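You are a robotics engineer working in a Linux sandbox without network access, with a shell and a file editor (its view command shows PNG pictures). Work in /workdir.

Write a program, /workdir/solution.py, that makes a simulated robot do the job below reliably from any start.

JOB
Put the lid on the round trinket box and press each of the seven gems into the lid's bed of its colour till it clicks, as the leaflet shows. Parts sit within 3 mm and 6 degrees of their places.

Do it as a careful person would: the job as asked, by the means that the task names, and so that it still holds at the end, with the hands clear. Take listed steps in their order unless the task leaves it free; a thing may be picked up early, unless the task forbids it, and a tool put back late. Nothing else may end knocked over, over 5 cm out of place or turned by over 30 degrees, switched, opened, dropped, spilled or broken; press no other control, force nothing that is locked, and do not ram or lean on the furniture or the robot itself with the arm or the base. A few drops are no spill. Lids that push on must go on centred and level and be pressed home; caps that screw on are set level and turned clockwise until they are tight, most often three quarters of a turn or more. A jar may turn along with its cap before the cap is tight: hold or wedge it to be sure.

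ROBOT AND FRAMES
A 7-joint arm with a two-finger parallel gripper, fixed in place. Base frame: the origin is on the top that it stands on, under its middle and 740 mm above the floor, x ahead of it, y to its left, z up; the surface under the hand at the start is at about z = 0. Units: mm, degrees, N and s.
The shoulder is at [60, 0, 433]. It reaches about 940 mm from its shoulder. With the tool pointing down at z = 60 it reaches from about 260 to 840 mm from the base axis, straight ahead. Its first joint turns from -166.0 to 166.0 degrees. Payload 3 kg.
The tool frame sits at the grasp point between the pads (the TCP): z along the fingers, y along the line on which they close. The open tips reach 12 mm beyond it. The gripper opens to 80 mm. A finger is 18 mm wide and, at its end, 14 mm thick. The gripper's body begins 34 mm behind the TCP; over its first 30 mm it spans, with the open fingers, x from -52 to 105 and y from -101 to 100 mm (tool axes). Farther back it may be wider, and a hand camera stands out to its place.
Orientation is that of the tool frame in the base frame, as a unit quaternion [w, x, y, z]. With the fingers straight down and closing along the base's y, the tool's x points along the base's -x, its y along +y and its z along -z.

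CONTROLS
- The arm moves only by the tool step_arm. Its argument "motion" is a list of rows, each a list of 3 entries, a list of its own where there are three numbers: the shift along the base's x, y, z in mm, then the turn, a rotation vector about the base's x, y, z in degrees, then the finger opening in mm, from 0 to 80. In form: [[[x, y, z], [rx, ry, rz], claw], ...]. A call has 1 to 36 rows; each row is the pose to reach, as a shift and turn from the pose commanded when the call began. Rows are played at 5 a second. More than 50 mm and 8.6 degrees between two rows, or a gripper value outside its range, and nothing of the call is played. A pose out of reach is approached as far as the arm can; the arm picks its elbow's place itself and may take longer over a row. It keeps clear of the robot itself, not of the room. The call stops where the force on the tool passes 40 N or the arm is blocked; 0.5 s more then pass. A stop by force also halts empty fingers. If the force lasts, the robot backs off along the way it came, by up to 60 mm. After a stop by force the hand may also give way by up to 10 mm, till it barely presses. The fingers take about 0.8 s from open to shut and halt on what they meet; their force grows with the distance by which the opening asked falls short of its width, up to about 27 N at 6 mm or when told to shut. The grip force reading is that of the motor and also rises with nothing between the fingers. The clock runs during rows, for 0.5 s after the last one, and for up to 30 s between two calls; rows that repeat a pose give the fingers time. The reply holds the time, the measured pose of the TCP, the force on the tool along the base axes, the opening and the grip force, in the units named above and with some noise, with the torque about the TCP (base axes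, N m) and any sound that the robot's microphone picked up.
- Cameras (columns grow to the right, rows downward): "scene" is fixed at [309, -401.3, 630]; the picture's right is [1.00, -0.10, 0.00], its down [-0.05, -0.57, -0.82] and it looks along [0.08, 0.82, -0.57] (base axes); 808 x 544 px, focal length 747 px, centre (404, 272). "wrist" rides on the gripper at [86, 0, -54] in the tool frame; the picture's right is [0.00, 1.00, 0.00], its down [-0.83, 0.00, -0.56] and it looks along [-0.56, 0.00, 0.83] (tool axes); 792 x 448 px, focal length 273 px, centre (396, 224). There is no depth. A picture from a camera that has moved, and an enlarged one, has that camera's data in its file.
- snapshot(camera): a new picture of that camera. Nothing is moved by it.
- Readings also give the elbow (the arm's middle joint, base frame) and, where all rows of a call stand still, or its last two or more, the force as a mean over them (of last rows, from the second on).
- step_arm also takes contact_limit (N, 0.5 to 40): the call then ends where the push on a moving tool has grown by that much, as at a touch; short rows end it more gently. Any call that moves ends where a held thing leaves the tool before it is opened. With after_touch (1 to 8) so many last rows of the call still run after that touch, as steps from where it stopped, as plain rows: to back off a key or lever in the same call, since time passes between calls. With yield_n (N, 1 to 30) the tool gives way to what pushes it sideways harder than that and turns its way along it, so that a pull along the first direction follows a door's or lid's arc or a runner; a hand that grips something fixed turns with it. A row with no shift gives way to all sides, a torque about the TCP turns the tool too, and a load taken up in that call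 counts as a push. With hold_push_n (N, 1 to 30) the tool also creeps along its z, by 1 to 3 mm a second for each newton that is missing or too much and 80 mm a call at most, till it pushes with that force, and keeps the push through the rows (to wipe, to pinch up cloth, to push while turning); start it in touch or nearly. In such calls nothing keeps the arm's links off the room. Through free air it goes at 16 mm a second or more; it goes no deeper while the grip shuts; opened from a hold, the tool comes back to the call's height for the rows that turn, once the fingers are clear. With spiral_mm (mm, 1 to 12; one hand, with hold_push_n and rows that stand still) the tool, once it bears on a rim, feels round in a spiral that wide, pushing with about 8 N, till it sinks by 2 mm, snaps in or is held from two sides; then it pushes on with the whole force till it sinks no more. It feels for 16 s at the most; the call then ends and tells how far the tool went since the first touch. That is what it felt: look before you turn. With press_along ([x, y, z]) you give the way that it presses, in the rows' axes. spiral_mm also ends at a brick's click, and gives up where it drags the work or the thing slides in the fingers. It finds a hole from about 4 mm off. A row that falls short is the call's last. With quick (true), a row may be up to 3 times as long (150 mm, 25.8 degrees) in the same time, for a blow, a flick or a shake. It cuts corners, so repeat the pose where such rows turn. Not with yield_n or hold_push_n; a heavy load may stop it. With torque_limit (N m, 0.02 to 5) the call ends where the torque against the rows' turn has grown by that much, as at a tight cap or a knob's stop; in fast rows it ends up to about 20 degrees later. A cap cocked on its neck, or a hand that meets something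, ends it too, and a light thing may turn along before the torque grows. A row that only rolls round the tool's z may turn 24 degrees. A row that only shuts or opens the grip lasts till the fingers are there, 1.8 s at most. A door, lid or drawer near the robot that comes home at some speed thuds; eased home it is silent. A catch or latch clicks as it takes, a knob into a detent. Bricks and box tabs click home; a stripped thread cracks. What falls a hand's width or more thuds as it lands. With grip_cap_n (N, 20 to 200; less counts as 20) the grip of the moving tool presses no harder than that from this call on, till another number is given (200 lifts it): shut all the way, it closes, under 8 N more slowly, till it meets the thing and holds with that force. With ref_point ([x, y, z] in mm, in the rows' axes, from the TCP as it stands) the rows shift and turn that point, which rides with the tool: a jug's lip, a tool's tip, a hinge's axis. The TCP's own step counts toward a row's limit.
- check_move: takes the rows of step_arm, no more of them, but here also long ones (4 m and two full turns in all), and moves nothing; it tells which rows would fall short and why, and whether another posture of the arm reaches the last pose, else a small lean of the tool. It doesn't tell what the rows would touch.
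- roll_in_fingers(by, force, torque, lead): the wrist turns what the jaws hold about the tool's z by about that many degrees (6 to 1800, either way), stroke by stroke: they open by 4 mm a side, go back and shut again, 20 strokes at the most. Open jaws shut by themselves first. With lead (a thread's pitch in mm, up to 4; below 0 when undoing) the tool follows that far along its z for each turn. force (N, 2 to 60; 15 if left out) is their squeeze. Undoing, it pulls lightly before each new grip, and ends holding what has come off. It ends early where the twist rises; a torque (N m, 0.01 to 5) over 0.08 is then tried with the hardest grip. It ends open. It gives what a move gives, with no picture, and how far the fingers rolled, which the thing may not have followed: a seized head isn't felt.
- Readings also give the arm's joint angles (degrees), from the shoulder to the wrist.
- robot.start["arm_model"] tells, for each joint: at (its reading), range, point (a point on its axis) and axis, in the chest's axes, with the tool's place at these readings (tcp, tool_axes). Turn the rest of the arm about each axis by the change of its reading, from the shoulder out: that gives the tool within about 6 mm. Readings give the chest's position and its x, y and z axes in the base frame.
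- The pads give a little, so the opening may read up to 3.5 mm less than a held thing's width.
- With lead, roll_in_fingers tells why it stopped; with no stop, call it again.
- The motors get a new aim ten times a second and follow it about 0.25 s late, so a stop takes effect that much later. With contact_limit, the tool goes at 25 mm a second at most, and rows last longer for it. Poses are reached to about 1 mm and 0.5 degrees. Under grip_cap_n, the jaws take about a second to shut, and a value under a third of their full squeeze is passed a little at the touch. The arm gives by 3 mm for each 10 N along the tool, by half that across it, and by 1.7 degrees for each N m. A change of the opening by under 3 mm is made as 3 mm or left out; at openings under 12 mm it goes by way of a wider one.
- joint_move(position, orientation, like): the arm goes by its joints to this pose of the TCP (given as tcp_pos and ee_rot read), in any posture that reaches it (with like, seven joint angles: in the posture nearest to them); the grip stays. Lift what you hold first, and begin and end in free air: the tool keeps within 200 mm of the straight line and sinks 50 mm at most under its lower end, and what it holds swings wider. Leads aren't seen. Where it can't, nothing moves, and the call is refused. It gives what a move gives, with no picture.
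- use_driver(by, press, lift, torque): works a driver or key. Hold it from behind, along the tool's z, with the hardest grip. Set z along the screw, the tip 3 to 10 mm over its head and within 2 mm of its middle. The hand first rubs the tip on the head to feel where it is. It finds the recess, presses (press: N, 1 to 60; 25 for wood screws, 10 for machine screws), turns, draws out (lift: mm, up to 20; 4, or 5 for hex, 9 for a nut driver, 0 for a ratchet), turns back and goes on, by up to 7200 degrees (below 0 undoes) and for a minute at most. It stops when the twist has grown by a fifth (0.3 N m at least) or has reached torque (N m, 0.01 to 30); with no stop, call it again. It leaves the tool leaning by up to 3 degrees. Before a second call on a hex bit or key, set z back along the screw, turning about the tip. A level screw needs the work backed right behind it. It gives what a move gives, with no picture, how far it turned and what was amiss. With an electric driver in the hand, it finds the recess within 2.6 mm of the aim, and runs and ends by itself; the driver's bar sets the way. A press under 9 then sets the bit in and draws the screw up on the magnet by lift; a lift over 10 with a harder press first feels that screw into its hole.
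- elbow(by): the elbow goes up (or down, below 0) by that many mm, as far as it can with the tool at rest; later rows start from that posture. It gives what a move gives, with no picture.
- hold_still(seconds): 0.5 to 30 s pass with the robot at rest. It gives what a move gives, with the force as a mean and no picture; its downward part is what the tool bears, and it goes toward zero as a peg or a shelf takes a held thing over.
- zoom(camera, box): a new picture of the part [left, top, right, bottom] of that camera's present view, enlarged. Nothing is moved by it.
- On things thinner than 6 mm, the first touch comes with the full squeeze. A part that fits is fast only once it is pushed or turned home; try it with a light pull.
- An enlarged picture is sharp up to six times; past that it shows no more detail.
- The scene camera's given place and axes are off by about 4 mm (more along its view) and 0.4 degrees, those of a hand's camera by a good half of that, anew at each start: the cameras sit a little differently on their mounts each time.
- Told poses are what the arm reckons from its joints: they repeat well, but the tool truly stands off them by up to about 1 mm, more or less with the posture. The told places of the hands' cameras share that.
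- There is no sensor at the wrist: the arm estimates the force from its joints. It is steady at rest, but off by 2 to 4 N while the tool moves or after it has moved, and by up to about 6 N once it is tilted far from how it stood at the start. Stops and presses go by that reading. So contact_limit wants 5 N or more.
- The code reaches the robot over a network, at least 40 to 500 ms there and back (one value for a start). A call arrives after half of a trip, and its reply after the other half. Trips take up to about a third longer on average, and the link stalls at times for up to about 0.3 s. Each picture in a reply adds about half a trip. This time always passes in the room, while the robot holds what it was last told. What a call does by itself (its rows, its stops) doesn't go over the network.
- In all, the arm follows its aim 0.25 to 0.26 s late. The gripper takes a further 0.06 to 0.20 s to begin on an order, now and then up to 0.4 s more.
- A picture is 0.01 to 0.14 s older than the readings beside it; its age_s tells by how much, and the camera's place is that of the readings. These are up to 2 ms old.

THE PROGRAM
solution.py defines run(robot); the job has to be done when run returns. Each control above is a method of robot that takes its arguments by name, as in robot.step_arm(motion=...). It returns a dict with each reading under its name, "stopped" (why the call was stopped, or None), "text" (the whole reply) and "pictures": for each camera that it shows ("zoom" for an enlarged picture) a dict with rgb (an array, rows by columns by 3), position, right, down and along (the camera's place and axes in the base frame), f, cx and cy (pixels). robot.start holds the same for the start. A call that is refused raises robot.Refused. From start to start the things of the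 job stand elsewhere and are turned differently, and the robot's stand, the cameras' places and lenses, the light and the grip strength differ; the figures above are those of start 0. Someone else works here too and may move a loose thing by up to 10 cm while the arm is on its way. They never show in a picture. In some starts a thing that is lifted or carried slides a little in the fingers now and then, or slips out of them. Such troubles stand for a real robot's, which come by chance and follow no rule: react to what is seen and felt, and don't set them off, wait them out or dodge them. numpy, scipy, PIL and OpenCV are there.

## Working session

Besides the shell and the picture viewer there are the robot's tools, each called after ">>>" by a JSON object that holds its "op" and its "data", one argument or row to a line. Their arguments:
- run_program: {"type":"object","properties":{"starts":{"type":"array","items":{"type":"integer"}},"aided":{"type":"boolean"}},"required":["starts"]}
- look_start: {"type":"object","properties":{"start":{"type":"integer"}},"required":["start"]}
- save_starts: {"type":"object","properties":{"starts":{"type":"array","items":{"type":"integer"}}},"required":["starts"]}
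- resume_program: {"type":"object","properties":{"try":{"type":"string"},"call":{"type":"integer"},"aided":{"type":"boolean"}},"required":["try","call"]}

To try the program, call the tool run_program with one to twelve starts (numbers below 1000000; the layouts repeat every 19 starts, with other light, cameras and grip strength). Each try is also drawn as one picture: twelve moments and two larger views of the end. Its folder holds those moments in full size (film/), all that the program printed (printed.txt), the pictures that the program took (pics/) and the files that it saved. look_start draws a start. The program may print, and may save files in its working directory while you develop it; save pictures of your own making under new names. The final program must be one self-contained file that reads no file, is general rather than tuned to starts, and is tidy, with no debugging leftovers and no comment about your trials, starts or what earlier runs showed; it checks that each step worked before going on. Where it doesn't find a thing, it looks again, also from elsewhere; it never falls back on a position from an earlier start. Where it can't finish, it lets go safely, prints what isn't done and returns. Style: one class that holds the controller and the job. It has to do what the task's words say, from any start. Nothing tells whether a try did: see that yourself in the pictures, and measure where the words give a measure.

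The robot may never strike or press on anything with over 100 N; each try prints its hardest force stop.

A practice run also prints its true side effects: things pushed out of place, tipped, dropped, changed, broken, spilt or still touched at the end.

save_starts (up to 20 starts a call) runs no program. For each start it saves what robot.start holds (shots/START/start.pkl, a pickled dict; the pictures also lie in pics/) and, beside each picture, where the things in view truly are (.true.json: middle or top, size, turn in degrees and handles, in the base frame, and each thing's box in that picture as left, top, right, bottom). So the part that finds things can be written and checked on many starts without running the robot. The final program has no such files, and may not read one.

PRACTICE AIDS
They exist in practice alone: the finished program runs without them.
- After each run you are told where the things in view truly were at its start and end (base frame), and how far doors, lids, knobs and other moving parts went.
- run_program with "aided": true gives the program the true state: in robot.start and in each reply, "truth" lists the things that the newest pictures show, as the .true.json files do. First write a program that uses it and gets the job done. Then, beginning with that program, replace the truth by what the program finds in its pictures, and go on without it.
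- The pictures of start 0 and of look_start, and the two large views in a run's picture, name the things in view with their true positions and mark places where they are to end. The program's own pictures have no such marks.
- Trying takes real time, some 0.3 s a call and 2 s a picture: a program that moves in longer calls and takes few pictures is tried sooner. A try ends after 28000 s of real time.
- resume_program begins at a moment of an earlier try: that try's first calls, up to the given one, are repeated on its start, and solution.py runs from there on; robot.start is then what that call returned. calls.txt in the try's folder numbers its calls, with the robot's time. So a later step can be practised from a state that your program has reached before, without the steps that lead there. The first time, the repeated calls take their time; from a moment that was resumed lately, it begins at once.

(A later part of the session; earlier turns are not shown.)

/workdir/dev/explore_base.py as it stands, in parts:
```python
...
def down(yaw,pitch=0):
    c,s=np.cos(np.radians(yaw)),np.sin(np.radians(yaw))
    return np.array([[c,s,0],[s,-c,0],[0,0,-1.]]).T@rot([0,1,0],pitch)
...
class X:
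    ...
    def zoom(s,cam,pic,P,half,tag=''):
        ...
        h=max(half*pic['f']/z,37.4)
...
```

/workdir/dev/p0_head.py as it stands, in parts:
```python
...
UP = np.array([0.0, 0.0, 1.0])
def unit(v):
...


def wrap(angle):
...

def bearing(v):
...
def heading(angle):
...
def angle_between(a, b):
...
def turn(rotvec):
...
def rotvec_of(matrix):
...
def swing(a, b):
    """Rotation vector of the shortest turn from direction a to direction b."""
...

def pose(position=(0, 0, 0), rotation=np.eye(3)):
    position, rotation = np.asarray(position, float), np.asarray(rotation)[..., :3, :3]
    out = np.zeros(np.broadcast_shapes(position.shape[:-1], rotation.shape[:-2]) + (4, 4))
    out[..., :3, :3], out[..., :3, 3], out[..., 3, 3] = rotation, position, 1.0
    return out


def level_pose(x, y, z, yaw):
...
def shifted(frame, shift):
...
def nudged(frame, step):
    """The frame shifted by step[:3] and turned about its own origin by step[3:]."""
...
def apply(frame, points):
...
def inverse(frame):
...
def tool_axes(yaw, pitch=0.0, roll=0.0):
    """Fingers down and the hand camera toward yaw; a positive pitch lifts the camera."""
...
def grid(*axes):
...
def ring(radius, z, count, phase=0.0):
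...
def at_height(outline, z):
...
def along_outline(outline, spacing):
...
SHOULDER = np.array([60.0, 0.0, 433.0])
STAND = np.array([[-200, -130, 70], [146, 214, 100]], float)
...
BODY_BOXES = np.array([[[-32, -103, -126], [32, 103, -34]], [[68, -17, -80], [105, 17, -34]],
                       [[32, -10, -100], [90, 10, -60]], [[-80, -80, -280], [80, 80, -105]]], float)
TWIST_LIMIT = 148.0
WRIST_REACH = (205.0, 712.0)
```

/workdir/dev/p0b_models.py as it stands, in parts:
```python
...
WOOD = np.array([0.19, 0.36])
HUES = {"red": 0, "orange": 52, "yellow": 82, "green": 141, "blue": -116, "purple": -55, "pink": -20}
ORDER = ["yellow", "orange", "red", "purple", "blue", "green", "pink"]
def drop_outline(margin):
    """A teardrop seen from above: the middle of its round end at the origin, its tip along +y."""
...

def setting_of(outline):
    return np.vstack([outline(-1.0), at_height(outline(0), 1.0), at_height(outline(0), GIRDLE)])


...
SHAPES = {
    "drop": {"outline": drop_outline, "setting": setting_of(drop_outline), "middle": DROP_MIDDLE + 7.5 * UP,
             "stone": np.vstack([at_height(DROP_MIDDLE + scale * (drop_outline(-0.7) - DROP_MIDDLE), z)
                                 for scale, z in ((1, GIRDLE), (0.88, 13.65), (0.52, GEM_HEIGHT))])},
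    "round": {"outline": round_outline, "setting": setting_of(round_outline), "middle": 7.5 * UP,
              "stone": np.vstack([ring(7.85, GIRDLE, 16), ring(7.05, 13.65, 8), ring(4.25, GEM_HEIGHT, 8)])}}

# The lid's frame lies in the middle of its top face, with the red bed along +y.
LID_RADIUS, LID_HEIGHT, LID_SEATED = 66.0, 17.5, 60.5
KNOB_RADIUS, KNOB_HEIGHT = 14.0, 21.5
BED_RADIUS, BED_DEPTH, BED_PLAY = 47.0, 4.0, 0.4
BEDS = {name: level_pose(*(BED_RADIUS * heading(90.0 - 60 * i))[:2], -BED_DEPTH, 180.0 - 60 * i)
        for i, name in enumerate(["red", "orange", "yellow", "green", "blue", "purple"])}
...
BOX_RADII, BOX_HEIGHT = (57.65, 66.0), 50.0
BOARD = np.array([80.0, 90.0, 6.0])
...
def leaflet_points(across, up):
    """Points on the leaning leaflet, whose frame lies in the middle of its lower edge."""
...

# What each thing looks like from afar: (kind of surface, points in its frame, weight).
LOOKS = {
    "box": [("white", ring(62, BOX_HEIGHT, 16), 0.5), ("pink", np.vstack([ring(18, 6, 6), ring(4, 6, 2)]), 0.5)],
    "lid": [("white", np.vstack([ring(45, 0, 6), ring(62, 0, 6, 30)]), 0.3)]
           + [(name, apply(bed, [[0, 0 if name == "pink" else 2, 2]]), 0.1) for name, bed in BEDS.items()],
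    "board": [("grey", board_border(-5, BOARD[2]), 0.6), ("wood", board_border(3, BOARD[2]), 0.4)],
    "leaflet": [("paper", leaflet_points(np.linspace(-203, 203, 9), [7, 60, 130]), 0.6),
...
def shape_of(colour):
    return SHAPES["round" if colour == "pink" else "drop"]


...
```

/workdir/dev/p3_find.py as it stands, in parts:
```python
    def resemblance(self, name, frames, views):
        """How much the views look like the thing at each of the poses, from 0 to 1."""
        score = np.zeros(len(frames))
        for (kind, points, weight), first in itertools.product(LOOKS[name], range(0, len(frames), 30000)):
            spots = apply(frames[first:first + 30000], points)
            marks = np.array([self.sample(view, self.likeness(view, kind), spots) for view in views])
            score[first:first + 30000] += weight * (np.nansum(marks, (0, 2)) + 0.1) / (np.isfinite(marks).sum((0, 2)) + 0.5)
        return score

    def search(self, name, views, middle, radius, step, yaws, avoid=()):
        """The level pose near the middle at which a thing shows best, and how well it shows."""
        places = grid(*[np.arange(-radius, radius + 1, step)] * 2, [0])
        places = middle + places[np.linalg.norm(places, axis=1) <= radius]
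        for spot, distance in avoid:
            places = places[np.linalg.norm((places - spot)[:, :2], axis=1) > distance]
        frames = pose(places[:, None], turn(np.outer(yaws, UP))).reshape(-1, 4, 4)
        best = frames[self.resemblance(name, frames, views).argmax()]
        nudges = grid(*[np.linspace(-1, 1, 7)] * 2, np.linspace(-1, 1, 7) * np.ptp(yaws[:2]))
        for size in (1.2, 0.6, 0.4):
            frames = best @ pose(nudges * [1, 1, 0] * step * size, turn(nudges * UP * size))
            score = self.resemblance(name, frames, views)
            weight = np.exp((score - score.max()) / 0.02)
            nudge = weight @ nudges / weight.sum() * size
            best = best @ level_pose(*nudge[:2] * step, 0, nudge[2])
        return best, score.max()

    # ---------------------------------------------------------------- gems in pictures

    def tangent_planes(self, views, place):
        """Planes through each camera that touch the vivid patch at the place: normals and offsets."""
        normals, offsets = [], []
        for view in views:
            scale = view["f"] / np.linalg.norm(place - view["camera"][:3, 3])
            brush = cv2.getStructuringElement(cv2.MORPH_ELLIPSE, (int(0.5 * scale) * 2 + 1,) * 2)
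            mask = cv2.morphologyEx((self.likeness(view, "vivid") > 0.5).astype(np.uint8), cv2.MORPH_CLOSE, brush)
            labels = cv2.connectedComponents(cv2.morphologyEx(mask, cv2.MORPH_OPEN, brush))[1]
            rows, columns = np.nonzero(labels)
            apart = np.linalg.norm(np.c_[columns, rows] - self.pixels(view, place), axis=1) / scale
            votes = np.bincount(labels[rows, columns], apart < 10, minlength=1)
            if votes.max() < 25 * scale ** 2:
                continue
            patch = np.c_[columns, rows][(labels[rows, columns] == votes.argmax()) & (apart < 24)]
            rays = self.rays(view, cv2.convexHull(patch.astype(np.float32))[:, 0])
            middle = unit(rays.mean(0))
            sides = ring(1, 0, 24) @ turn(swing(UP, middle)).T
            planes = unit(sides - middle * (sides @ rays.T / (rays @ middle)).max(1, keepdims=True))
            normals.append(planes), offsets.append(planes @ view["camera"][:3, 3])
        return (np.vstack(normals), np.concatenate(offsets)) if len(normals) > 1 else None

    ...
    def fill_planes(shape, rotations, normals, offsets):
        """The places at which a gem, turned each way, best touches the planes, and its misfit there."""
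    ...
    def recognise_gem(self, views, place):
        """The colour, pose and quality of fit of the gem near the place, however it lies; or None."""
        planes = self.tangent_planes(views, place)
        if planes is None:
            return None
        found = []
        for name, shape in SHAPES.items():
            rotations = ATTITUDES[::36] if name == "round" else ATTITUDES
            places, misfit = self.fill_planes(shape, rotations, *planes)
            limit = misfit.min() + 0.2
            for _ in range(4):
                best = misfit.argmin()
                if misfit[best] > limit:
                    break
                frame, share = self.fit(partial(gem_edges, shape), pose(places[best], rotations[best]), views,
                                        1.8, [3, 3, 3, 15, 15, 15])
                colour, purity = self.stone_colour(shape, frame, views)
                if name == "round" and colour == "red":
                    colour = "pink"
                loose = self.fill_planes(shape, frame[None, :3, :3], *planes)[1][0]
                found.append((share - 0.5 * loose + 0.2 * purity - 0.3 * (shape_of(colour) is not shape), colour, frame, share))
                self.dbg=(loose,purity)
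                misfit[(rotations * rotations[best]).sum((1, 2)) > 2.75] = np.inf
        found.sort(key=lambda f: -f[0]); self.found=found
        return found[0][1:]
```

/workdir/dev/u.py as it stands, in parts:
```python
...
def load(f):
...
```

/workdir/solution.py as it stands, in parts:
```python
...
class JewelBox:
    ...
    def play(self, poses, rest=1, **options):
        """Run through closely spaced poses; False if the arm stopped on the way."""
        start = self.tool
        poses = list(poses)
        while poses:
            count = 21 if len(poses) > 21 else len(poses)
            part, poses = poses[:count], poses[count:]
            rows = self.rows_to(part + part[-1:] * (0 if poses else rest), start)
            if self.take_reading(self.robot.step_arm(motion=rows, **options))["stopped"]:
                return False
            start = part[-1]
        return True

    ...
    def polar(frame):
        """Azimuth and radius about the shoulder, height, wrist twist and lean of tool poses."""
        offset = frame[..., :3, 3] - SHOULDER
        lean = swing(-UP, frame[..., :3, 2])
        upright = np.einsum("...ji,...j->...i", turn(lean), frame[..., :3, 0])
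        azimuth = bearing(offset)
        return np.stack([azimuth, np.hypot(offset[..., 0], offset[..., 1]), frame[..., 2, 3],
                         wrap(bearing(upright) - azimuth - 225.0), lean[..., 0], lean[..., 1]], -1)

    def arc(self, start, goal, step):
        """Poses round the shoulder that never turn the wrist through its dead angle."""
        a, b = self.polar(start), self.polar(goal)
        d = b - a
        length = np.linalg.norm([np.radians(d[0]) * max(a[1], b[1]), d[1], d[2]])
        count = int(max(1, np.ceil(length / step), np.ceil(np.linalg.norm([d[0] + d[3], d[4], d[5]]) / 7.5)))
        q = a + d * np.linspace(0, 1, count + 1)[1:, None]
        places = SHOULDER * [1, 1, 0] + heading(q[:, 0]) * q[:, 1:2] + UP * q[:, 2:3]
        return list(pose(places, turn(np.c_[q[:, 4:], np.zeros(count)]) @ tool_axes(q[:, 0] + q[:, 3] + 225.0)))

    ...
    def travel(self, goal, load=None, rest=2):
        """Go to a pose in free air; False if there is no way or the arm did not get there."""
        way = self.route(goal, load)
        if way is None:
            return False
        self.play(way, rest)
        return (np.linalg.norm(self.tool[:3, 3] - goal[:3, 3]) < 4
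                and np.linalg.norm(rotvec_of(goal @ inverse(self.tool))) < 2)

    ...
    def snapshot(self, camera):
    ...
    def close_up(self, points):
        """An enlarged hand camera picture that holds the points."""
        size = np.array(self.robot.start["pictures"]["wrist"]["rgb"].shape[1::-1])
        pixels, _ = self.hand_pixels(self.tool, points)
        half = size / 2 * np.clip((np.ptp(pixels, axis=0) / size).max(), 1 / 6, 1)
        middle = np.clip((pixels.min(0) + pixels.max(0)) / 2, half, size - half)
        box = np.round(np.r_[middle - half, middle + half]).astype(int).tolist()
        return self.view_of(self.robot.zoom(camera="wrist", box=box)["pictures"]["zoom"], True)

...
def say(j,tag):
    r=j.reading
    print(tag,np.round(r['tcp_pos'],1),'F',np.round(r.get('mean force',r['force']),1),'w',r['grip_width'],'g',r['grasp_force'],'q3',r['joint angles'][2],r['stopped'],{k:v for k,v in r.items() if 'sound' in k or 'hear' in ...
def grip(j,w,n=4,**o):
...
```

View /workdir/view/a.png

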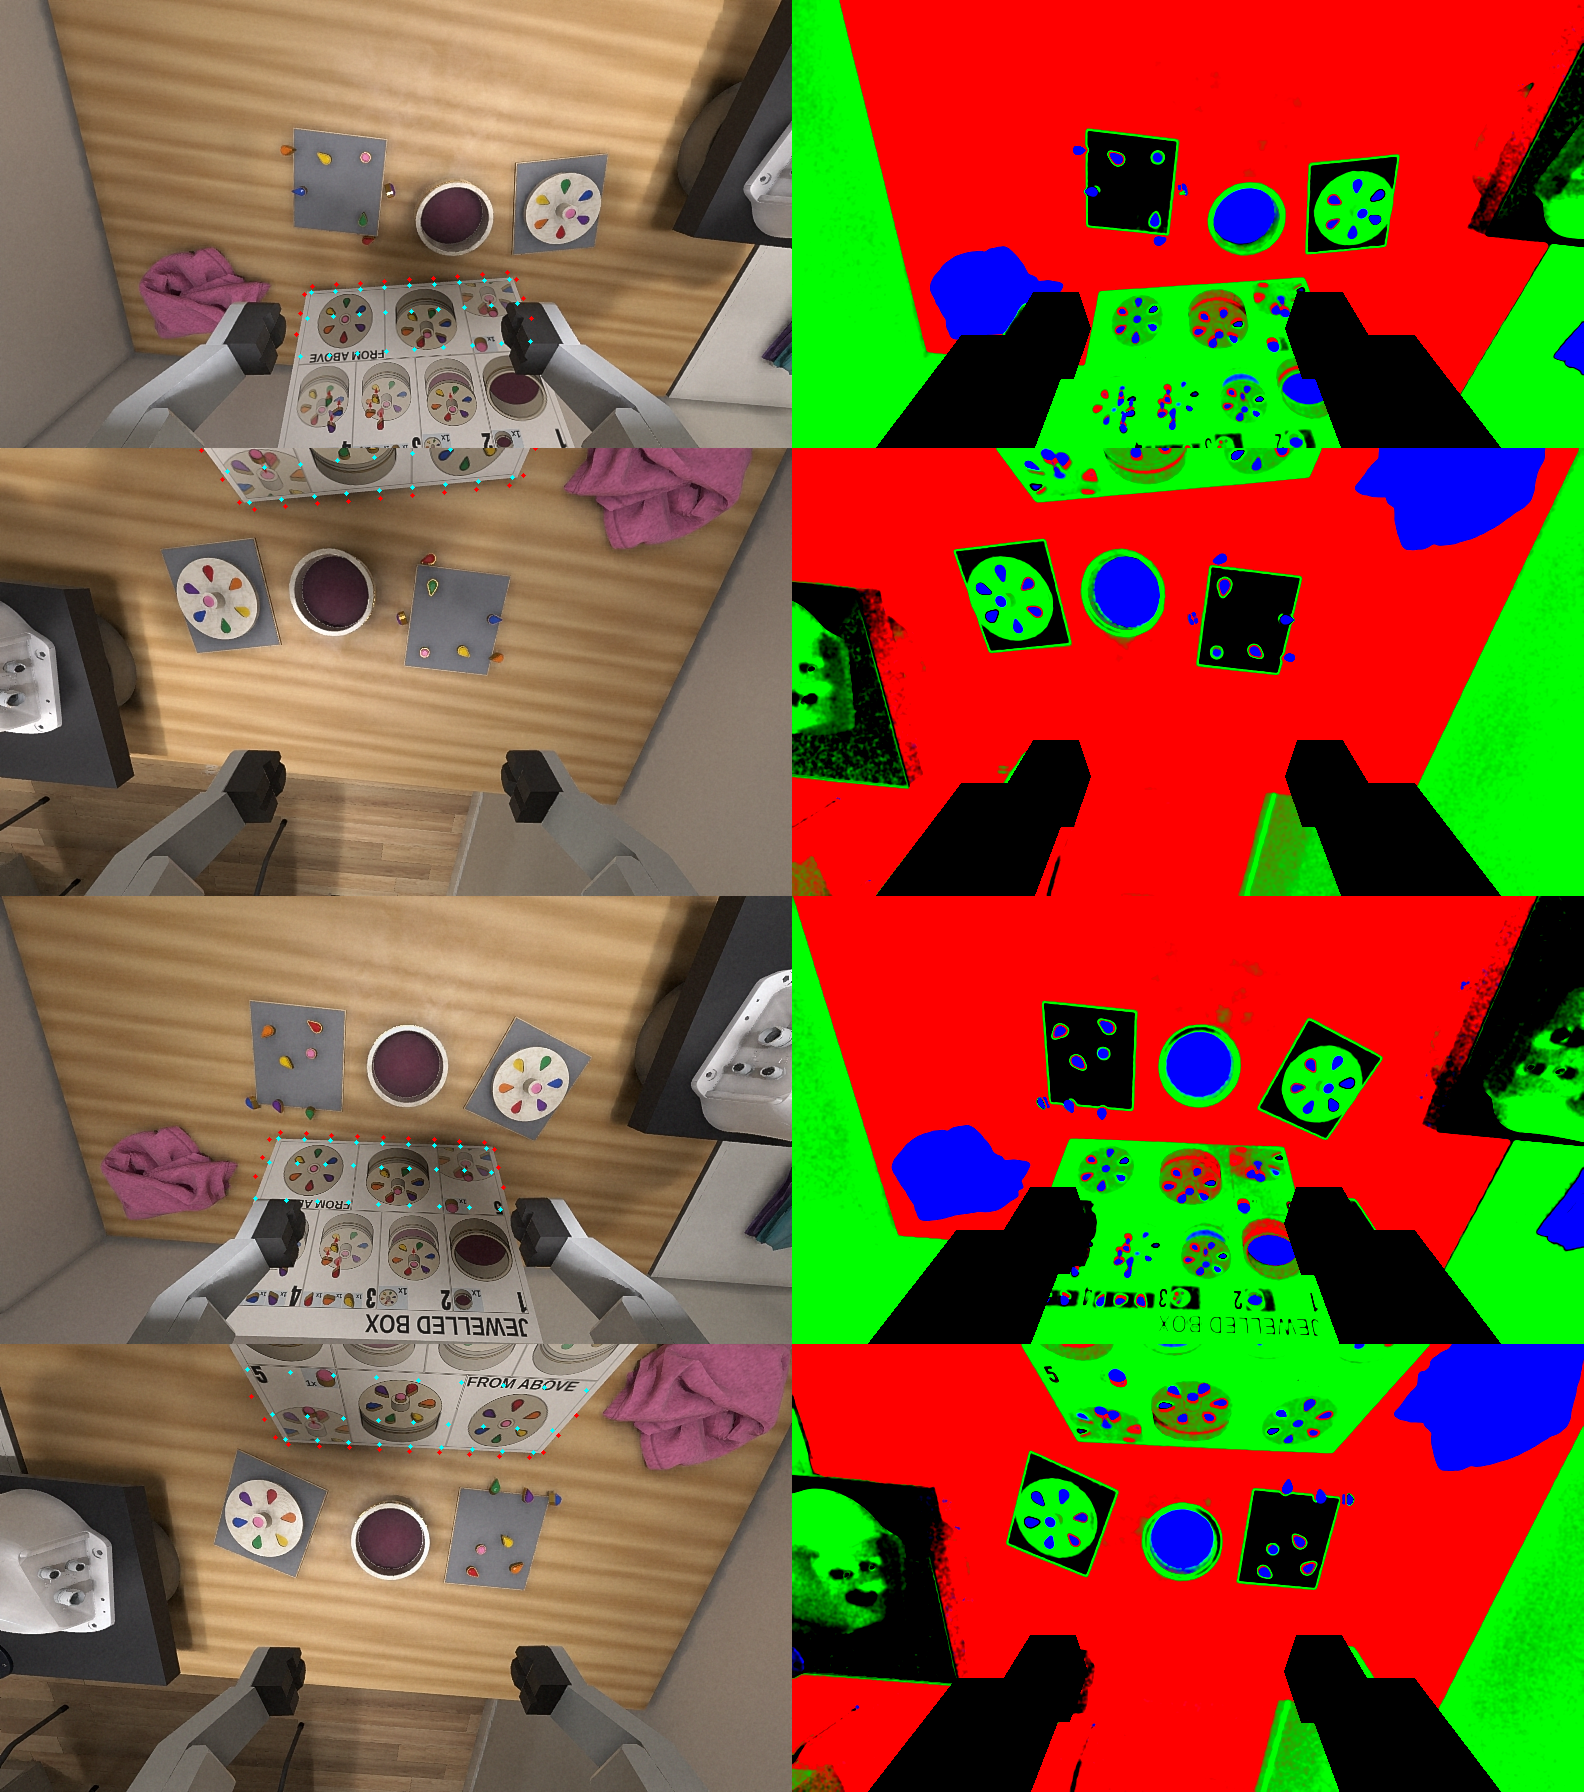

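```bash
cd /workdir; mkdir -p dev/old; cp dev/p*.py dev/old/; cat > dev/p1_motion.py <<'E'


class JewelBox:
    def __init__(self, robot):
        self.robot = robot
        self.opening = 80.0
        self.sounds = []
        self.take_reading(robot.start)
        self.lens = robot.start["pictures"]["wrist"]
        self.told_mount = inverse(self.tool) @ self.told_camera(self.lens)
        self.mount_error = np.eye(4)
        self.cast = np.zeros(2)
        self.overviews = []
        self.box = self.lid = self.leaflet = None
        self.boards = []
        self.gems = {}
        self.unknown = []
        self.seated = []
        self.load = None

    # ---------------------------------------------------------------- the arm

    def take_reading(self, reply):
        self.reading = reply
        w, x, y, z = reply["ee_rot"]
        self.tool = pose(reply["tcp_pos"], Rotation.from_quat([x, y, z, w]).as_matrix())
        self.sounds += [str(reply["heard"])] if reply.get("heard") else []
        return reply

    def play(self, poses, rest=1, **options):
        """Run through closely spaced poses; False if the arm stopped on the way."""
        start, poses = self.tool, list(poses)
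        while poses:
            part, poses = poses[:21], poses[21:]
            rows = [[(p[:3, 3] - start[:3, 3]).tolist(), rotvec_of(p @ inverse(start)).tolist(), self.opening]
                    for p in part + part[-1:] * (0 if poses else rest)]
            reply = self.take_reading(self.robot.step_arm(motion=rows, **options))
            if reply["stopped"] or "out of reach" in reply["text"]:
                return False
            start = part[-1]
        return True

    def move(self, goal, step=20.0, rest=1, **options):
        """Go straight to a pose, so many mm a row."""
        shift, spin = goal[:3, 3] - self.tool[:3, 3], rotvec_of(goal @ inverse(self.tool))
        count = int(max(1, np.ceil(np.linalg.norm(shift) / step), np.ceil(np.linalg.norm(spin) / 6)))
        return self.play([nudged(self.tool, np.r_[shift, spin] * (i + 1) / count) for i in range(count)], rest, **options)

    def feel(self, goal, step=2.0):
        """Creep to a pose; True if something was touched on the way."""
        self.move(goal, step, 1, contact_limit=7)
        return bool(self.reading["stopped"])

    def push(self, force, **options):
        self.play([self.tool] * 8, 0, hold_push_n=force, **options)

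    def grip(self, opening):
        self.opening = float(opening)
        self.play([self.tool] * 3, 0)

    def holding(self):
        return self.opening == 0 and self.reading["grip_width"] > 8

    @staticmethod
    def polar(frame):
        """Azimuth and radius about the shoulder, height, wrist twist and lean of tool poses."""
        offset = frame[..., :3, 3] - SHOULDER
        lean = swing(-UP, frame[..., :3, 2])
        upright = np.einsum("...ji,...j->...i", turn(lean), frame[..., :3, 0])
        azimuth = bearing(offset)
        return np.stack([azimuth, np.hypot(offset[..., 0], offset[..., 1]), frame[..., 2, 3],
                         wrap(bearing(upright) - azimuth - 225.0), lean[..., 0], lean[..., 1]], -1)

    def arc(self, start, goal, step):
        """Poses round the shoulder that never turn the wrist through its dead angle."""
        a, b = self.polar(start), self.polar(goal)
        d = b - a
        length = np.linalg.norm([np.radians(d[0]) * max(a[1], b[1]), d[1], d[2]])
        count = int(max(1, np.ceil(length / step), np.ceil(np.linalg.norm([d[0] + d[3], d[4], d[5]]) / 7.0)))
        q = a + d * np.linspace(0, 1, count + 1)[1:, None]
        places = SHOULDER * [1, 1, 0] + heading(q[:, 0]) * q[:, 1:2] + UP * q[:, 2:3]
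        return list(pose(places, turn(np.c_[q[:, 4:], np.zeros(count)]) @ tool_axes(q[:, 0] + q[:, 3] + 225.0)))

    def strain(self, frames):
        """How awkward tool poses are for the arm: 0 if easy, infinite if out of reach."""
        axis = frames[..., :3, 2]
        flange = frames[..., :3, 3] - 207.0 * axis - SHOULDER
        outward = unit(flange * [1, 1, 0])
        wrist = flange - 88.0 * unit(outward - axis * (outward * axis).sum(-1, keepdims=True))
        span = np.linalg.norm(wrist, axis=-1)
        _, radius, _, twist, _, _ = np.moveaxis(self.polar(frames), -1, 0)
        inward = -np.degrees(np.arcsin(np.clip((outward * axis).sum(-1), -1, 1))) - np.maximum(radius - 330, 24) / 12
        excess = np.maximum([(260 - span) / 100, (span - 670) / 38, (np.abs(twist) - 90) / 58, (inward + 2) / 2], 0)
        return np.where(excess.max(0) < 1, excess.sum(0), np.inf)

    # ---------------------------------------------------------------- keeping clear of things

    def obstacles(self, ignore):
        """Points on all that is known to stand about, and the room to be left round each."""
        things = [(ROBOT_POINTS, 8.0)] + [(spot[None], 16.0) for spot in self.unknown]
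        for name, frame, points, margin in (("box", self.box, BOX_POINTS, 1.0), ("lid", self.lid, LID_POINTS, 1.0),
                                            ("leaflet", self.leaflet, LEAFLET_POINTS, 10.0)):
            if frame is not None and name not in ignore:
                things.append((apply(frame, points), margin))
        placed = {colour: self.lid @ BEDS[colour] for colour in self.seated}
        things += [(apply(frame, shape_of(colour)["skin"]), 0.5)
                   for colour, frame in {**self.gems, **placed}.items() if colour not in ignore]
        return np.vstack([p for p, _ in things]), np.concatenate([np.full(len(p), m) for p, m in things])

    def ground(self, points):
        """Height of the table or the board under the points."""
        height = np.zeros(np.shape(points)[:-1])
        for board in self.boards:
            local = (points - board[:3, 3]) @ board[:3, :3]
            height[np.all(np.abs(local[..., :2]) < BOARD[:2] + 2, -1)] = BOARD[2]
        return height

    def clearance(self, frames, opening, ignore=(), load=None):
        """Room left round the hand, and a box that it carries, at each pose."""
        frames = np.asarray(frames)
        right = FINGER_BOXES + [0, opening / 2, 0]
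        boxes = np.concatenate([right, np.sort(right * [1, -1, 1], axis=1), BODY_BOXES] + ([] if load is None else [load[None]]))
        extra = np.where(np.arange(len(boxes)) // 4 == 1, 2.0, 0.0)
        world = apply(frames, np.vstack([grid(*box.T) for box in boxes] + [grid([-9, 0, 9], [-opening / 2 - 7, opening / 2 + 7], [12])]))
        room = (world[..., 2] - self.ground(world) - np.r_[np.repeat(extra, 8), np.zeros(6)]).min(1)
        points, margins = self.obstacles(ignore)
        for first in range(0, len(frames), 32):
            part = slice(first, first + 32)
            for i, box in enumerate(boxes):
                corners = world[part, 8 * i:8 * i + 8].reshape(-1, 3)
                near = np.all((points > corners.min(0) - 30) & (points < corners.max(0) + 30), 1)
                if near.any():
                    out = np.abs(apply(inverse(frames[part]), points[near]) - box.mean(0)) - (box[1] - box[0]) / 2
                    gap = np.linalg.norm(np.maximum(out, 0), axis=-1) + np.minimum(out.max(-1), 0)
                    room[part] = np.minimum(room[part], (gap - margins[near]).min(1) - extra[i])
        return room

    def route(self, goal):
        """A clear way to the goal: up, across and down. With a load it keeps as low as it can."""
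        width = self.reading["grip_width"] if self.holding() else max(self.opening, self.reading["grip_width"])
        need = min(8.0, self.clearance([self.tool, goal], width, load=self.load).min() - 0.5)
        lowest = max(self.tool[2, 3], goal[2, 3])
        far = np.linalg.norm((goal - self.tool)[:2, 3]) > 60
        for height in np.arange(max(lowest, 110) if far and not self.holding() else lowest, max(lowest, 420) + 1, 12):
            stops = [self.tool] + [shifted(p, UP * (height - p[2, 3])) for p in (self.tool, goal) if height > p[2, 3] + 1] + [goal]
            legs = list(zip(stops, stops[1:]))
            if self.clearance([p for a, b in legs for p in self.arc(a, b, 8.0)], width, load=self.load).min() >= need:
                return [p for a, b in legs for p in self.arc(a, b, 22.0 if self.holding() else 40.0)]
        return None

    def raise_elbow(self):
        for _ in range(4):
            swing_before = abs(self.reading["joint angles"][2])
            if swing_before > 30:
                self.take_reading(self.robot.elbow(by=200))
            if abs(self.reading["joint angles"][2]) > swing_before - 5:
                return

    def travel(self, goal):
        """Go to a pose in free air; False if there is no way or the arm did not get there."""
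        way = self.route(goal)
        if way is None:
            return False
        self.play(way, 2)
        if not self.holding() and goal[2, 3] > 60:
            self.raise_elbow()
        return (np.linalg.norm((self.tool - goal)[:3, 3]) < 4 and np.linalg.norm(rotvec_of(goal @ inverse(self.tool))) < 2)

    # ---------------------------------------------------------------- taking pictures

    @staticmethod
    def told_camera(picture):
        axes = np.array([picture["right"], picture["down"], picture["along"]], float).T
        return pose(picture["position"], Rotation.from_matrix(axes).as_matrix())

    def view_of(self, picture):
        """A hand camera picture with its place, and the bodies that block its view."""
        told = self.told_camera(picture)
        tool = told @ inverse(self.told_mount)
        half = self.reading["grip_width"] / 2
        fingers = [apply(tool, (grid(*(box + [[-1.5, 0.5, 0], [1.5, 2, 1]]).T) + [0, half, 0]) * [1, side, 1])
                   for box in FINGER_BOXES for side in (1, -1)]
        return {"rgb": np.asarray(picture["rgb"]), "f": picture["f"], "centre": np.array([picture["cx"], picture["cy"]]) - 0.5,
                "told": told, "camera": told @ self.mount_error, "tool": tool, "blockers": fingers}

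    def hand_pixels(self, tools, points):
        """Where points would lie in the hand camera's plain picture."""
        local = apply(inverse(tools @ self.told_mount @ self.mount_error), points)
        return local[..., :2] / np.maximum(local[..., 2:], 1) * self.lens["f"] + [self.lens["cx"], self.lens["cy"]]

    def close_up(self, points):
        """An enlarged hand camera picture that holds the points."""
        size = np.array(self.lens["rgb"].shape[1::-1])
        pixels = self.hand_pixels(self.tool, points)
        half = size / 2 * np.clip((np.ptp(pixels, axis=0) / size).max(), 1 / 6, 1)
        middle = np.clip((pixels.min(0) + pixels.max(0)) / 2, half, size - half)
        box = np.round(np.r_[middle - half, middle + half]).astype(int).tolist()
        return self.view_of(self.robot.zoom(camera="wrist", box=box)["pictures"]["zoom"])

    @staticmethod
    def around(target, radius):
        return target + np.vstack([ring(radius, 0, 8), np.outer([1, -1], UP) * min(radius, 22)])

    def look(self, target, radius, side, elevation, distance):
        """A close-up of the place round the target, from about the given side (0 is beyond it); or None."""
        q = grid([0, 20, -20, 40, -40, 65, -65], [0, 12, 24], [0, 25, -25, 50, -50], [0, 15, -12, 30], [1, 1.3])
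        azimuth = bearing(target - SHOULDER) + side + q[:, 0]
        rise = np.radians(np.minimum(elevation + q[:, 1], 80))[:, None]
        eyes = target + distance * q[:, 4:] * (heading(azimuth) * np.cos(rise) + UP * np.sin(rise))
        axes = tool_axes(azimuth + q[:, 2], q[:, 3])
        tools = pose(eyes - axes @ self.told_mount[:3, 3], axes)
        pixels = self.hand_pixels(tools, self.around(target, radius))
        height, width = self.lens["rgb"].shape[:2]
        aside = np.abs(pixels[..., 0] - width / 2)
        seen = ((aside < width / 2 - 10) & (pixels[..., 1] > 8) & (pixels[..., 1] < height - 20)
                & ((pixels[..., 1] < 0.65 * height) | (aside < 0.12 * width))).all(1)
        cost = np.abs(q[:, :4]) @ [1, 1.5, 0.3, 0.6] + 60 * q[:, 4] + 60 * self.strain(tools)
        order = [i for i in np.argsort(cost) if seen[i] and cost[i] < np.inf and self.in_sight(eyes[i], target)]
        self.opening = 80.0
        clear = (tools[i] for i in order if self.clearance(tools[i:i + 1], 80)[0] > 12)
        for tool in itertools.islice(clear, 3):
            if self.travel(tool):
                return self.close_up(self.around(target, radius))
        return None

    def in_sight(self, eye, target):
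        """False if the box stands between the eye and a target beside it."""
        if self.box is None or target[2] > BOX_HEIGHT - 10:
            return True
        ray = np.linspace(target, eye, 60) - self.box[:3, 3]
        return not np.any((np.hypot(ray[:, 0], ray[:, 1]) < LID_RADIUS + 8) & (ray[:, 2] < LID_SEATED + 5) & (ray[:, 2] > 15))

    def looks(self, target, radius, distance, stations):
        """Close-ups from several (side, elevation) stations, the nearest end first."""
        here = wrap(self.polar(self.tool)[3] + 225.0 - 180.0) + 180.0
        stations = sorted(stations, reverse=bool(here > 225 or here < 45))
        views = [self.look(target, radius, side, elevation, distance) for side, elevation in stations]
        return [view for view in views if view is not None]
E
cat > dev/p2_vision.py <<'E'

    # ---------------------------------------------------------------- reading pictures

    @staticmethod
    def pixels(view, points):
        local = (points - view["camera"][:3, 3]) @ view["camera"][:3, :3]
        return local[..., :2] / np.maximum(local[..., 2:], 1.0) * view["f"] + view["centre"]

    @staticmethod
    def rays(view, pixels):
        local = np.c_[(pixels - view["centre"]) / view["f"], np.ones(len(pixels))]
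        return unit(local @ view["camera"][:3, :3].T)

    def sample(self, view, image, points):
        """The image's values at rows of points; NaN outside it."""
        return cv2.remap(image, self.pixels(view, points).astype(np.float32), None, cv2.INTER_LINEAR, borderValue=[np.nan] * 4)

    def covered(self, view, bodies):
        """The pixels that convex bodies, each given by its corners, take up."""
        mask = np.zeros(view["rgb"].shape[:2], np.uint8)
        for corners in bodies:
            outline = np.clip(np.round(self.pixels(view, corners)), -20000, 20000).astype(np.int32)
            cv2.fillConvexPoly(mask, cv2.convexHull(outline), 1)
        return mask > 0

    def tones(self, view):
        """Log brightness and the two colour ratios of each pixel; NaN where the view is blocked."""
        if "tones" not in view:
            logs = np.log(cv2.GaussianBlur(view["rgb"].astype(np.float32), (0, 0), 1.0) + 4)
            tones = np.dstack([logs[..., 1] - np.median(logs[..., 1]), -np.diff(logs, axis=2) - self.cast])
            tones[self.covered(view, view["blockers"])] = np.nan
            view["tones"] = tones.astype(np.float32)
        return view["tones"]

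    def balance_white(self, views):
        """Find the camera's colour cast from the two commonest colours, wood and grey."""
        self.cast = np.zeros(2)
        colours = np.vstack([self.tones(dict(view))[::2, ::2, 1:].reshape(-1, 2) for view in views])
        counts = np.histogram2d(*colours[np.isfinite(colours[:, 0])].T, 120, [[-0.405, 0.795]] * 2)[0]
        counts = cv2.GaussianBlur(counts, (0, 0), 1.5)
        casts = grid(*[np.arange(-25, 26)] * 2).astype(int)
        grey, wood = (counts[tuple((casts + 40 + np.round(100 * colour).astype(int)).T)] for colour in (0 * WOOD, WOOD))
        self.cast = casts[np.argmax(wood * np.sqrt(grey))] / 100

    def likeness(self, view, kind):
        """How well each pixel suits a kind of surface, from 0 to 1."""
        if kind not in view:
            tones = self.tones(view)
            light, colour = tones[..., 0], tones[..., 1:]
            strength = np.linalg.norm(colour, axis=2)
            warmth = colour @ WOOD / (WOOD @ WOOD)
            off = np.linalg.norm(colour - np.clip(warmth, 0, 1.55)[..., None] * WOOD, axis=2)
            if kind == "vivid":
                marks = [(off - 0.08) / 0.14]
            elif kind == "wood":
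                marks = [(warmth - 0.5) / 0.25, (0.2 - off) / 0.1]
            elif kind == "grey":
                marks = [(0.22 - strength) / 0.12, (0.45 - light) / 0.25]
            elif kind == "white":
                marks = [(0.3 - strength) / 0.12, (light + 0.1) / 0.3]
            elif kind == "paper":
                marks = [(0.3 - strength) / 0.12, (light + 0.9) / 0.4, (warmth - 0.05) / 0.1]
            else:
                marks = [(off - 0.08) / 0.14, (22 - np.abs(wrap(bearing(colour) - HUES[kind]))) / 10]
            view[kind] = np.clip(np.min(marks, 0), 0, 1).astype(np.float32)
        return view[kind]

    def resemblance(self, name, frames, views):
        """How much the views look like the thing at each of the poses, from 0 to 1."""
        score = np.zeros(len(frames))
        for (kind, points, weight), first in itertools.product(LOOKS[name], range(0, len(frames), 30000)):
            spots = apply(frames[first:first + 30000], points)
            marks = np.array([self.sample(view, self.likeness(view, kind), spots) for view in views])
            score[first:first + 30000] += weight * (np.nansum(marks, (0, 2)) + 0.1) / (np.isfinite(marks).sum((0, 2)) + 0.5)
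        return score

    def search(self, name, views, middle, radius, step, yaws, avoid=()):
        """The level pose near the middle at which a thing shows best, and how well it shows."""
        places = grid(*[np.arange(-radius, radius + 1, step)] * 2, [0])
        places = middle + places[np.linalg.norm(places, axis=1) <= radius]
        for spot in avoid:
            places = places[np.linalg.norm((places - spot)[:, :2], axis=1) > 150]
        frames = pose(places[:, None], turn(np.outer(yaws, UP))).reshape(-1, 4, 4)
        best = frames[self.resemblance(name, frames, views).argmax()]
        nudges = grid(*[np.linspace(-1, 1, 9)] * 3) * [step, step, np.ptp(yaws[:2])]
        for size in (2.0, 1.3, 1.3, 0.6, 0.4):
            score = self.resemblance(name, best @ pose(nudges * [size, size, 0], turn(nudges * UP * size)), views)
            weight = np.exp((score - score.max()) / 0.015)
            x, y, yaw = weight @ nudges / weight.sum() * size
            best = best @ level_pose(x, y, 0, yaw)
        return best, score.max()

    def find_edges(self, view, points, across, span, brightness):
        """How far across each model edge the picture's edge lies, and how clear it is."""
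        offsets = np.linspace(-span, span, 29)
        pixel = np.linalg.norm(points - view["camera"][:3, 3], axis=1)[:, None] / view["f"]
        before, after = (self.sample(view, view["tones"], points[:, None] + (offsets + side * pixel)[..., None] * across[:, None])
                         for side in (-1.5, 1.5))
        contrast = np.linalg.norm((after - before) * [brightness, 1, 1], axis=2)
        seen = np.isfinite(contrast).all(1)
        contrast = np.nan_to_num(contrast)
        best = np.argmax(contrast * (1 - 0.5 * (offsets / span) ** 2), 1)
        near = (np.abs(np.arange(29) - best[:, None]) <= 2) * contrast ** 4 + 1e-12
        clearness = np.clip((contrast[np.arange(len(best)), best] - 0.03) / 0.07, 0, 1)
        return np.where(seen, near @ offsets / near.sum(1), np.nan), clearness

    def fit(self, edges, start, views, reach, freedom, axes=None, brightness=0.35, calibrate=False):
        """Pull a model's edges onto those in the views; gives its pose and the share that match.

        freedom tells how far the pose may be off, along and about the axes (by default the model's).
        Each camera may be off a little, too. With calibrate, the camera's mount is corrected.
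        """
        axes, frame = start if axes is None else axes, start
        slack = np.r_[freedom[:3], np.radians(freedom[3:]), np.repeat([2.5, 0.005] if calibrate else [1e-4, 1e-6], 3),
                      np.full(3 * len(views), 0.4 if len(views) > 1 else 1e-4)]
        state = np.zeros(len(slack))
        for span in np.r_[reach, np.geomspace(reach, 0.7, 6), 0.7]:
            mount = pose(state[6:9], turn(np.degrees(state[9:12])))
            table = []
            for i, view in enumerate(views):
                camera = shifted(view["camera"] @ mount, state[12 + 3 * i:15 + 3 * i])
                points, tangents = edges(apply(inverse(frame), camera[:3, 3]))
                points = apply(frame, points)
                across = unit(np.cross(points - camera[:3, 3], tangents @ frame[:3, :3].T))
                rows = np.zeros((len(points), len(state)))
                for column, sign, owner in ((0, 1, axes), (6, -1, camera), (9 + 3 * i + 3, -1, np.eye(4))):
                    rows[:, column:column + 3] = sign * across @ owner[:3, :3]
                    if column < 12:
                        rows[:, column + 3:column + 6] = sign * np.cross(points - owner[:3, 3], across) @ owner[:3, :3]
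                found = self.find_edges(dict(view, tones=self.tones(view), camera=camera), points, across, span, brightness)
                table.append(np.c_[rows, found[0], found[1]][np.isfinite(found[0])])
            rows, gaps, clearness = (lambda t: (t[:, :-2], t[:, -2], t[:, -1]))(np.vstack(table))
            if len(gaps) < 20:
                return start, 0.0
            step = np.zeros(len(state))
            for scale in span * np.array([1, 0.5, 0.25, 0.25]):
                trust = 4.0 * clearness / (1 + ((gaps - rows @ step) / scale) ** 2) ** 2
                step = np.linalg.solve(rows.T @ (rows * trust[:, None]) + np.diag(slack ** -2.0),
                                       rows.T @ (gaps * trust) - state / slack ** 2)
            state += step
            frame = axes @ pose(state[:3], turn(np.degrees(state[3:6]))) @ inverse(axes) @ start
        share = np.mean(clearness * (np.abs(gaps - rows @ step) < 0.3))
        if calibrate and share > 0.8:
            self.mount_error = self.mount_error @ pose(state[6:9], turn(np.degrees(state[9:12])))
        return frame, share
E
python - <<'E'
s=open('/workdir/dev/p3_find.py').read()
s=s[s.index("    # ---------------------------------------------------------------- gems in pictures")-1:]
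s=s.replace('''    def tangent_planes(self, views, place):''','''    def gem_pixels(self, view):
        """Vivid pixels, less those of the lid's beds and of the gems that sit in them."""
        beds = [] if self.lid is None else [
            apply(self.lid @ bed, np.vstack([at_height(shape_of(colour)["outline"](1.5), z)
                                             for z in (0, GEM_HEIGHT if colour in self.seated else BED_DEPTH)]))
            for colour, bed in BEDS.items()]
        return ((self.likeness(view, "vivid") > 0.5) & ~self.covered(view, beds)).astype(np.uint8)

    def gem_spots(self, views, middle, radius):
        """Places near the middle at which two views show something small and vivid."""
        count = int(radius) + 1
        cells = (middle * [1, 1, 0] + grid(*[np.linspace(-radius, radius, count)] * 2, [0])).reshape(count, count, 3)
        cells[..., 2] = self.ground(cells) + 9
        cells[np.linalg.norm((cells - self.lid[:3, 3])[..., :2], axis=2) < LID_RADIUS, 2] = self.lid[2, 3] + 9
        maps = []
        for view in views:
            patches = (self.sample(view, self.gem_pixels(view).astype(np.float32), cells) > 0.5).astype(np.uint8)
            _, labels, stats, _ = cv2.connectedComponentsWithStats(patches)
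            maps.append(cv2.GaussianBlur((patches * (stats[labels, cv2.CC_STAT_AREA] < 600)).astype(np.float32), (0, 0), 2.5))
        maps = np.sort(maps, axis=0)
        score = np.where(maps[-2] > 0.25, maps.mean(0), 0)
        sheet = apply(inverse(self.leaflet), cells)
        score[(np.abs(sheet[..., 0]) < 215) & (sheet[..., 1] > 0)] = 0
        spots = []
        while score.max() > 0 and len(spots) < 14:
            spots.append(cells[np.unravel_index(score.argmax(), score.shape)])
            score[np.linalg.norm((cells - spots[-1])[..., :2], axis=2) < 19] = 0
        return spots

    def tangent_planes(self, views, place):''')
s=s.replace('(self.likeness(view, "vivid") > 0.5).astype(np.uint8), cv2.MORPH_CLOSE','self.gem_pixels(view), cv2.MORPH_CLOSE')
a=s.index("                loose = self.fill"); 
s=s[:a]+'''                loose = self.fill_planes(shape, frame[None, :3, :3], *planes)[1][0]
                afloat = np.abs(apply(frame, shape["skin"])[:, 2].min() - 0.6 - np.array([0, BOARD[2], LID_SEATED])).min()
                score = share - 0.5 * loose + 0.2 * purity - 0.1 * np.clip(afloat - 1, 0, 3)
                found.append((score - 0.3 * (shape_of(colour) is not shape), colour, frame, share))
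                misfit[(rotations * rotations[best]).sum((1, 2)) > 2.75] = np.inf
        _, colour, frame, share = max(found, key=lambda guess: guess[0])
        return (colour, frame) if share > 0.55 else None
'''
s=s.replace('The colour, pose and quality of fit of the gem','The colour and pose of the gem')
open('/workdir/dev/p3_find.py','w').write(s)

s=open('/workdir/dev/p0b_models.py').read()
a=s.index('def setting_of'); b=s.index("# The lid's frame")
s=s[:a]+'''def gem_shape(outline, middle, facets):
    """A gem is a coloured stone on a gold setting; its frame lies in the setting's base."""
    setting = np.vstack([outline(-1.0), at_height(outline(0), 1.0), at_height(outline(0), GIRDLE)])
    stone = np.vstack([at_height(outline(-0.7), GIRDLE)] + facets)
    wall = along_outline(outline(0), 4)[0]
    return {"outline": outline, "middle": np.array(middle), "setting": setting, "stone": stone,
            "skin": np.vstack([setting, stone, at_height(wall, 1.0), at_height(wall, GIRDLE)])}


GIRDLE, GEM_HEIGHT = 11.0, 15.5
DROP = gem_shape(drop_outline, (0, 4.75, 7.5), [scale * drop_outline(-0.7) + [0, 4.75 * (1 - scale), z]
                                                for scale, z in ((0.88, 13.65), (0.52, GEM_HEIGHT))])
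ROUND = gem_shape(round_outline, (0, 0, 7.5), [ring(7.05, 13.65, 8), ring(4.25, GEM_HEIGHT, 8)])

'''+s[b:]
s=s.replace('return SHAPES["round" if colour == "pink" else "drop"]','return ROUND if colour == "pink" else DROP')
s=s.replace('''# What each thing looks like''','''# Points on the things that the hand has to keep clear of.
ROBOT_POINTS = np.vstack([grid(np.linspace(*STAND[:, 0], 30), np.linspace(*STAND[:, 1], 30), STAND[:, 2])]
                         + [ring(85, z, 24) + SHOULDER * [1, 1, 0] for z in range(110, 500, 25)])
BOX_POINTS = np.vstack([ring(BOX_RADII[1], z, 60) for z in (5, 20, 35, BOX_HEIGHT)] + [ring(r, BOX_HEIGHT, 24) for r in (20, 45)])
LID_POINTS = np.vstack([ring(r, 0, int(r)) for r in (22, 33, 44, 55, LID_RADIUS)] + [ring(LID_RADIUS, -10, 60)]
                       + [ring(KNOB_RADIUS, z, 16) for z in (10, KNOB_HEIGHT)])
LEAFLET_POINTS = leaflet_points(np.linspace(-210, 210, 29), np.linspace(0, 310, 22))

# What each thing looks like''')
open('/workdir/dev/p0b_models.py','w').write(s)
s=open('/workdir/dev/p3_find.py').read()
s=s.replace('for name, shape in SHAPES.items():','for shape in (DROP, ROUND):').replace('name == "round"','shape is ROUND')
open('/workdir/dev/p3_find.py','w').write(s)
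s=open('/workdir/dev/p0_head.py').read()
s=s.replace('''TWIST_LIMIT = 148.0
WRIST_REACH = (205.0, 712.0)
''','')
open('/workdir/dev/p0_head.py','w').write(s)
E
cat > dev/p4_survey.py <<'E'

    # ---------------------------------------------------------------- finding the things

    def find_workplace(self):
        """Look down from high up and find the box, the leaflet and the boards."""
        scene = self.told_camera(self.robot.start["pictures"]["scene"])
        middle = scene[:3, 3] - scene[:3, 2] * scene[2, 3] / scene[2, 2]
        azimuth, radius = bearing(middle - SHOULDER), np.clip(np.linalg.norm((middle - SHOULDER)[:2]), 400, 600)
        self.move(shifted(self.tool, UP * max(0, 400 - self.tool[2, 3])), 40)
        for swing_by, further in ((0, 0), (0, -60), (25, 0), (-25, 0), (55, 0), (-55, 0)):
            middle = SHOULDER * [1, 1, 0] + heading(azimuth + swing_by) * (radius + further)
            self.overviews = []
            for side in (270, 100):
                self.travel(pose(middle + UP * 420, tool_axes(azimuth + swing_by + side, 15)))
                self.overviews.append(self.view_of(self.robot.snapshot(camera="wrist")["pictures"]["wrist"]))
            self.balance_white(self.overviews)
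            box, box_score = self.search("box", self.overviews, middle, 330, 5, [0])
            leaflet, leaflet_score = self.search("leaflet", self.overviews, box[:3, 3], 300, 12, np.arange(0, 360, 4))
            lid, lid_score = self.search("lid", self.overviews, box[:3, 3] + UP * (BOARD[2] + LID_HEIGHT), 350, 7,
                                         np.arange(0, 360, 12))
            boards = []
            for _ in range(2):
                boards.append(self.search("board", self.overviews, box[:3, 3], 330, 7, np.arange(0, 180, 5),
                                          [board[:3, 3] for board, _ in boards]))
            boards.sort(key=lambda found: -np.linalg.norm((found[0] - lid)[:2, 3]))
            if min(box_score, leaflet_score, lid_score, boards[0][1]) > 0.65:
                self.box, self.leaflet, self.lid = box, leaflet, lid
                self.boards = [board for board, score in boards if score > 0.6]
                return True
        return False

    def locate_box(self):
        """Measure the open box from all round, which also tells how the camera sits on the hand."""
        for attempt in range(4):
            if attempt:
                views = self.looks(self.box[:3, 3] + UP * BOX_HEIGHT, 170, 370, [(110, 70), (270, 70)])
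                self.box = self.search("box", views, self.box[:3, 3], 160, 4, [0])[0] if views else self.box
            views = self.looks(self.box[:3, 3] + UP * BOX_HEIGHT, 72, 230, [(110, 62), (190, 62), (270, 62), (340, 62)])
            if len(views) > 2:
                box, _ = self.search("box", views, self.box[:3, 3], 12, 2, [0])
                box, share = self.fit(box_edges, box, views, 3.0, [10, 10, 0.3, 0.1, 0.1, 0.1], calibrate=True)
                if share > 0.8:
                    self.box = box
                    return True
        return False

    def lid_edges(self, eye):
        return lid_edges(eye, [colour for colour in BEDS if colour not in self.seated])

    def locate_lid(self):
        """Measure the lid from two sides; look for it from higher up if it has moved."""
        for attempt in range(4):
            if attempt:
                views = self.looks(self.lid[:3, 3], 170, 370, [(110, 70), (270, 70)])
                found = [self.search("lid", views, self.lid[:3, 3] * [1, 1, 0] + UP * z, 160, 6, np.arange(0, 360, 10))
                         for z in (LID_HEIGHT + 3, 42, LID_SEATED + 3) if views]
                self.lid = max(found, key=lambda f: f[1])[0] if found else self.lid
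            views = self.looks(self.lid[:3, 3], 72, 230, [(110, 62), (290, 62)])
            if views:
                fits = [self.fit(self.lid_edges, shifted(self.lid, UP * z), views, reach, [10, 10, 10, 6, 6, 10], brightness=0.1)
                        for z, reach in ((0, 2.5), (0, 5), (4, 4), (-4, 4))]
                lid, share = max(fits, key=lambda f: f[1])
                if share > 0.6:
                    self.lid = lid
                    return True
        return False

    def middle_of(self, colour):
        return apply(self.gems[colour], shape_of(colour)["middle"])

    def examine(self, place):
        """Look closely at the gem at the place and note its pose; gives its colour, or None."""
        views = self.looks(place, 25, 160, [(115, 56), (225, 40), (335, 56)])
        found = self.recognise_gem(views, place)
        if found is None or found[0] in self.seated:
            return None
        self.gems[found[0]] = found[1]
        return found[0]

    def survey(self, middle, radius):
        """Bring the list of loose gems up to date for the part of the table round the middle."""
        views = self.looks(middle, radius, 2.2 * radius, [(110, 68), (190, 72), (280, 68)])
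        if len(views) < 2:
            return
        for i, board in enumerate(self.boards):
            if np.linalg.norm((board[:3, 3] - middle)[:2]) < radius - 100:
                better, score = self.search("board", views, board[:3, 3], 8, 2, bearing(board[:3, 0]) + np.arange(-3, 4))
                self.boards[i] = better if score > 0.7 else board
        spots = self.gem_spots(views, middle, radius + 30)
        for colour in list(self.gems):
            place = self.middle_of(colour)
            rest = [spot for spot in spots if np.linalg.norm((spot - place)[:2]) > 11]
            if len(rest) == len(spots) and np.linalg.norm((place - middle)[:2]) < radius:
                del self.gems[colour]
            spots = rest
        self.unknown = spots
        while self.unknown and len(self.gems) + len(self.seated) < len(ORDER):
            self.examine(self.unknown[0])
            self.unknown = self.unknown[1:]
        self.unknown = []
E
cat > dev/x_common.py <<'E'

import pickle, time
def say(j,tag):
    r=j.reading
    print(tag,np.round(r['tcp_pos'],1),'F',np.round(r.get('mean force',r['force']),1),'w',r['grip_width'],'q3',r['joint angles'][2],(r['stopped'] or '')[:60],r.get('heard',''))
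def desc(c,G):
    return f"{c} {apply(G,shape_of(c)['middle']).round(1)} tilt {angle_between(G[:3,2],UP):.0f} low {apply(G,shape_of(c)['skin'])[:,2].min():.1f}"
E
cat > dev/x_lie.py <<'E'
def run(robot):
    j=JewelBox(robot); t0=time.time()
    print(j.find_workplace(),j.locate_box(),j.box[:3,3].round(1),j.mount_error[:3,3].round(1),j.reading['time_s'])
    print(j.locate_lid(),j.lid[:3,3].round(1),bearing(j.lid[:3,0]).round(1),j.reading['time_s'],j.reading['joint angles'])
    j.survey(j.boards[0][:3,3],160)
    for c,G in j.gems.items(): print(desc(c,G))
    print(j.reading['time_s'],time.time()-t0)
    pickle.dump({k:v for k,v in j.__dict__.items() if k not in('robot','overviews')},open('state.pkl','wb'))
E
cat > dev/build.sh <<'E'
cd /workdir; cat dev/p0_head.py dev/p0b_models.py dev/p[1-9]_*.py "$@" > solution.py; python -m py_compile solution.py; rm -rf __pycache__
E
sh dev/build.sh dev/x_common.py dev/x_lie.py
```

```text
(no output)
```

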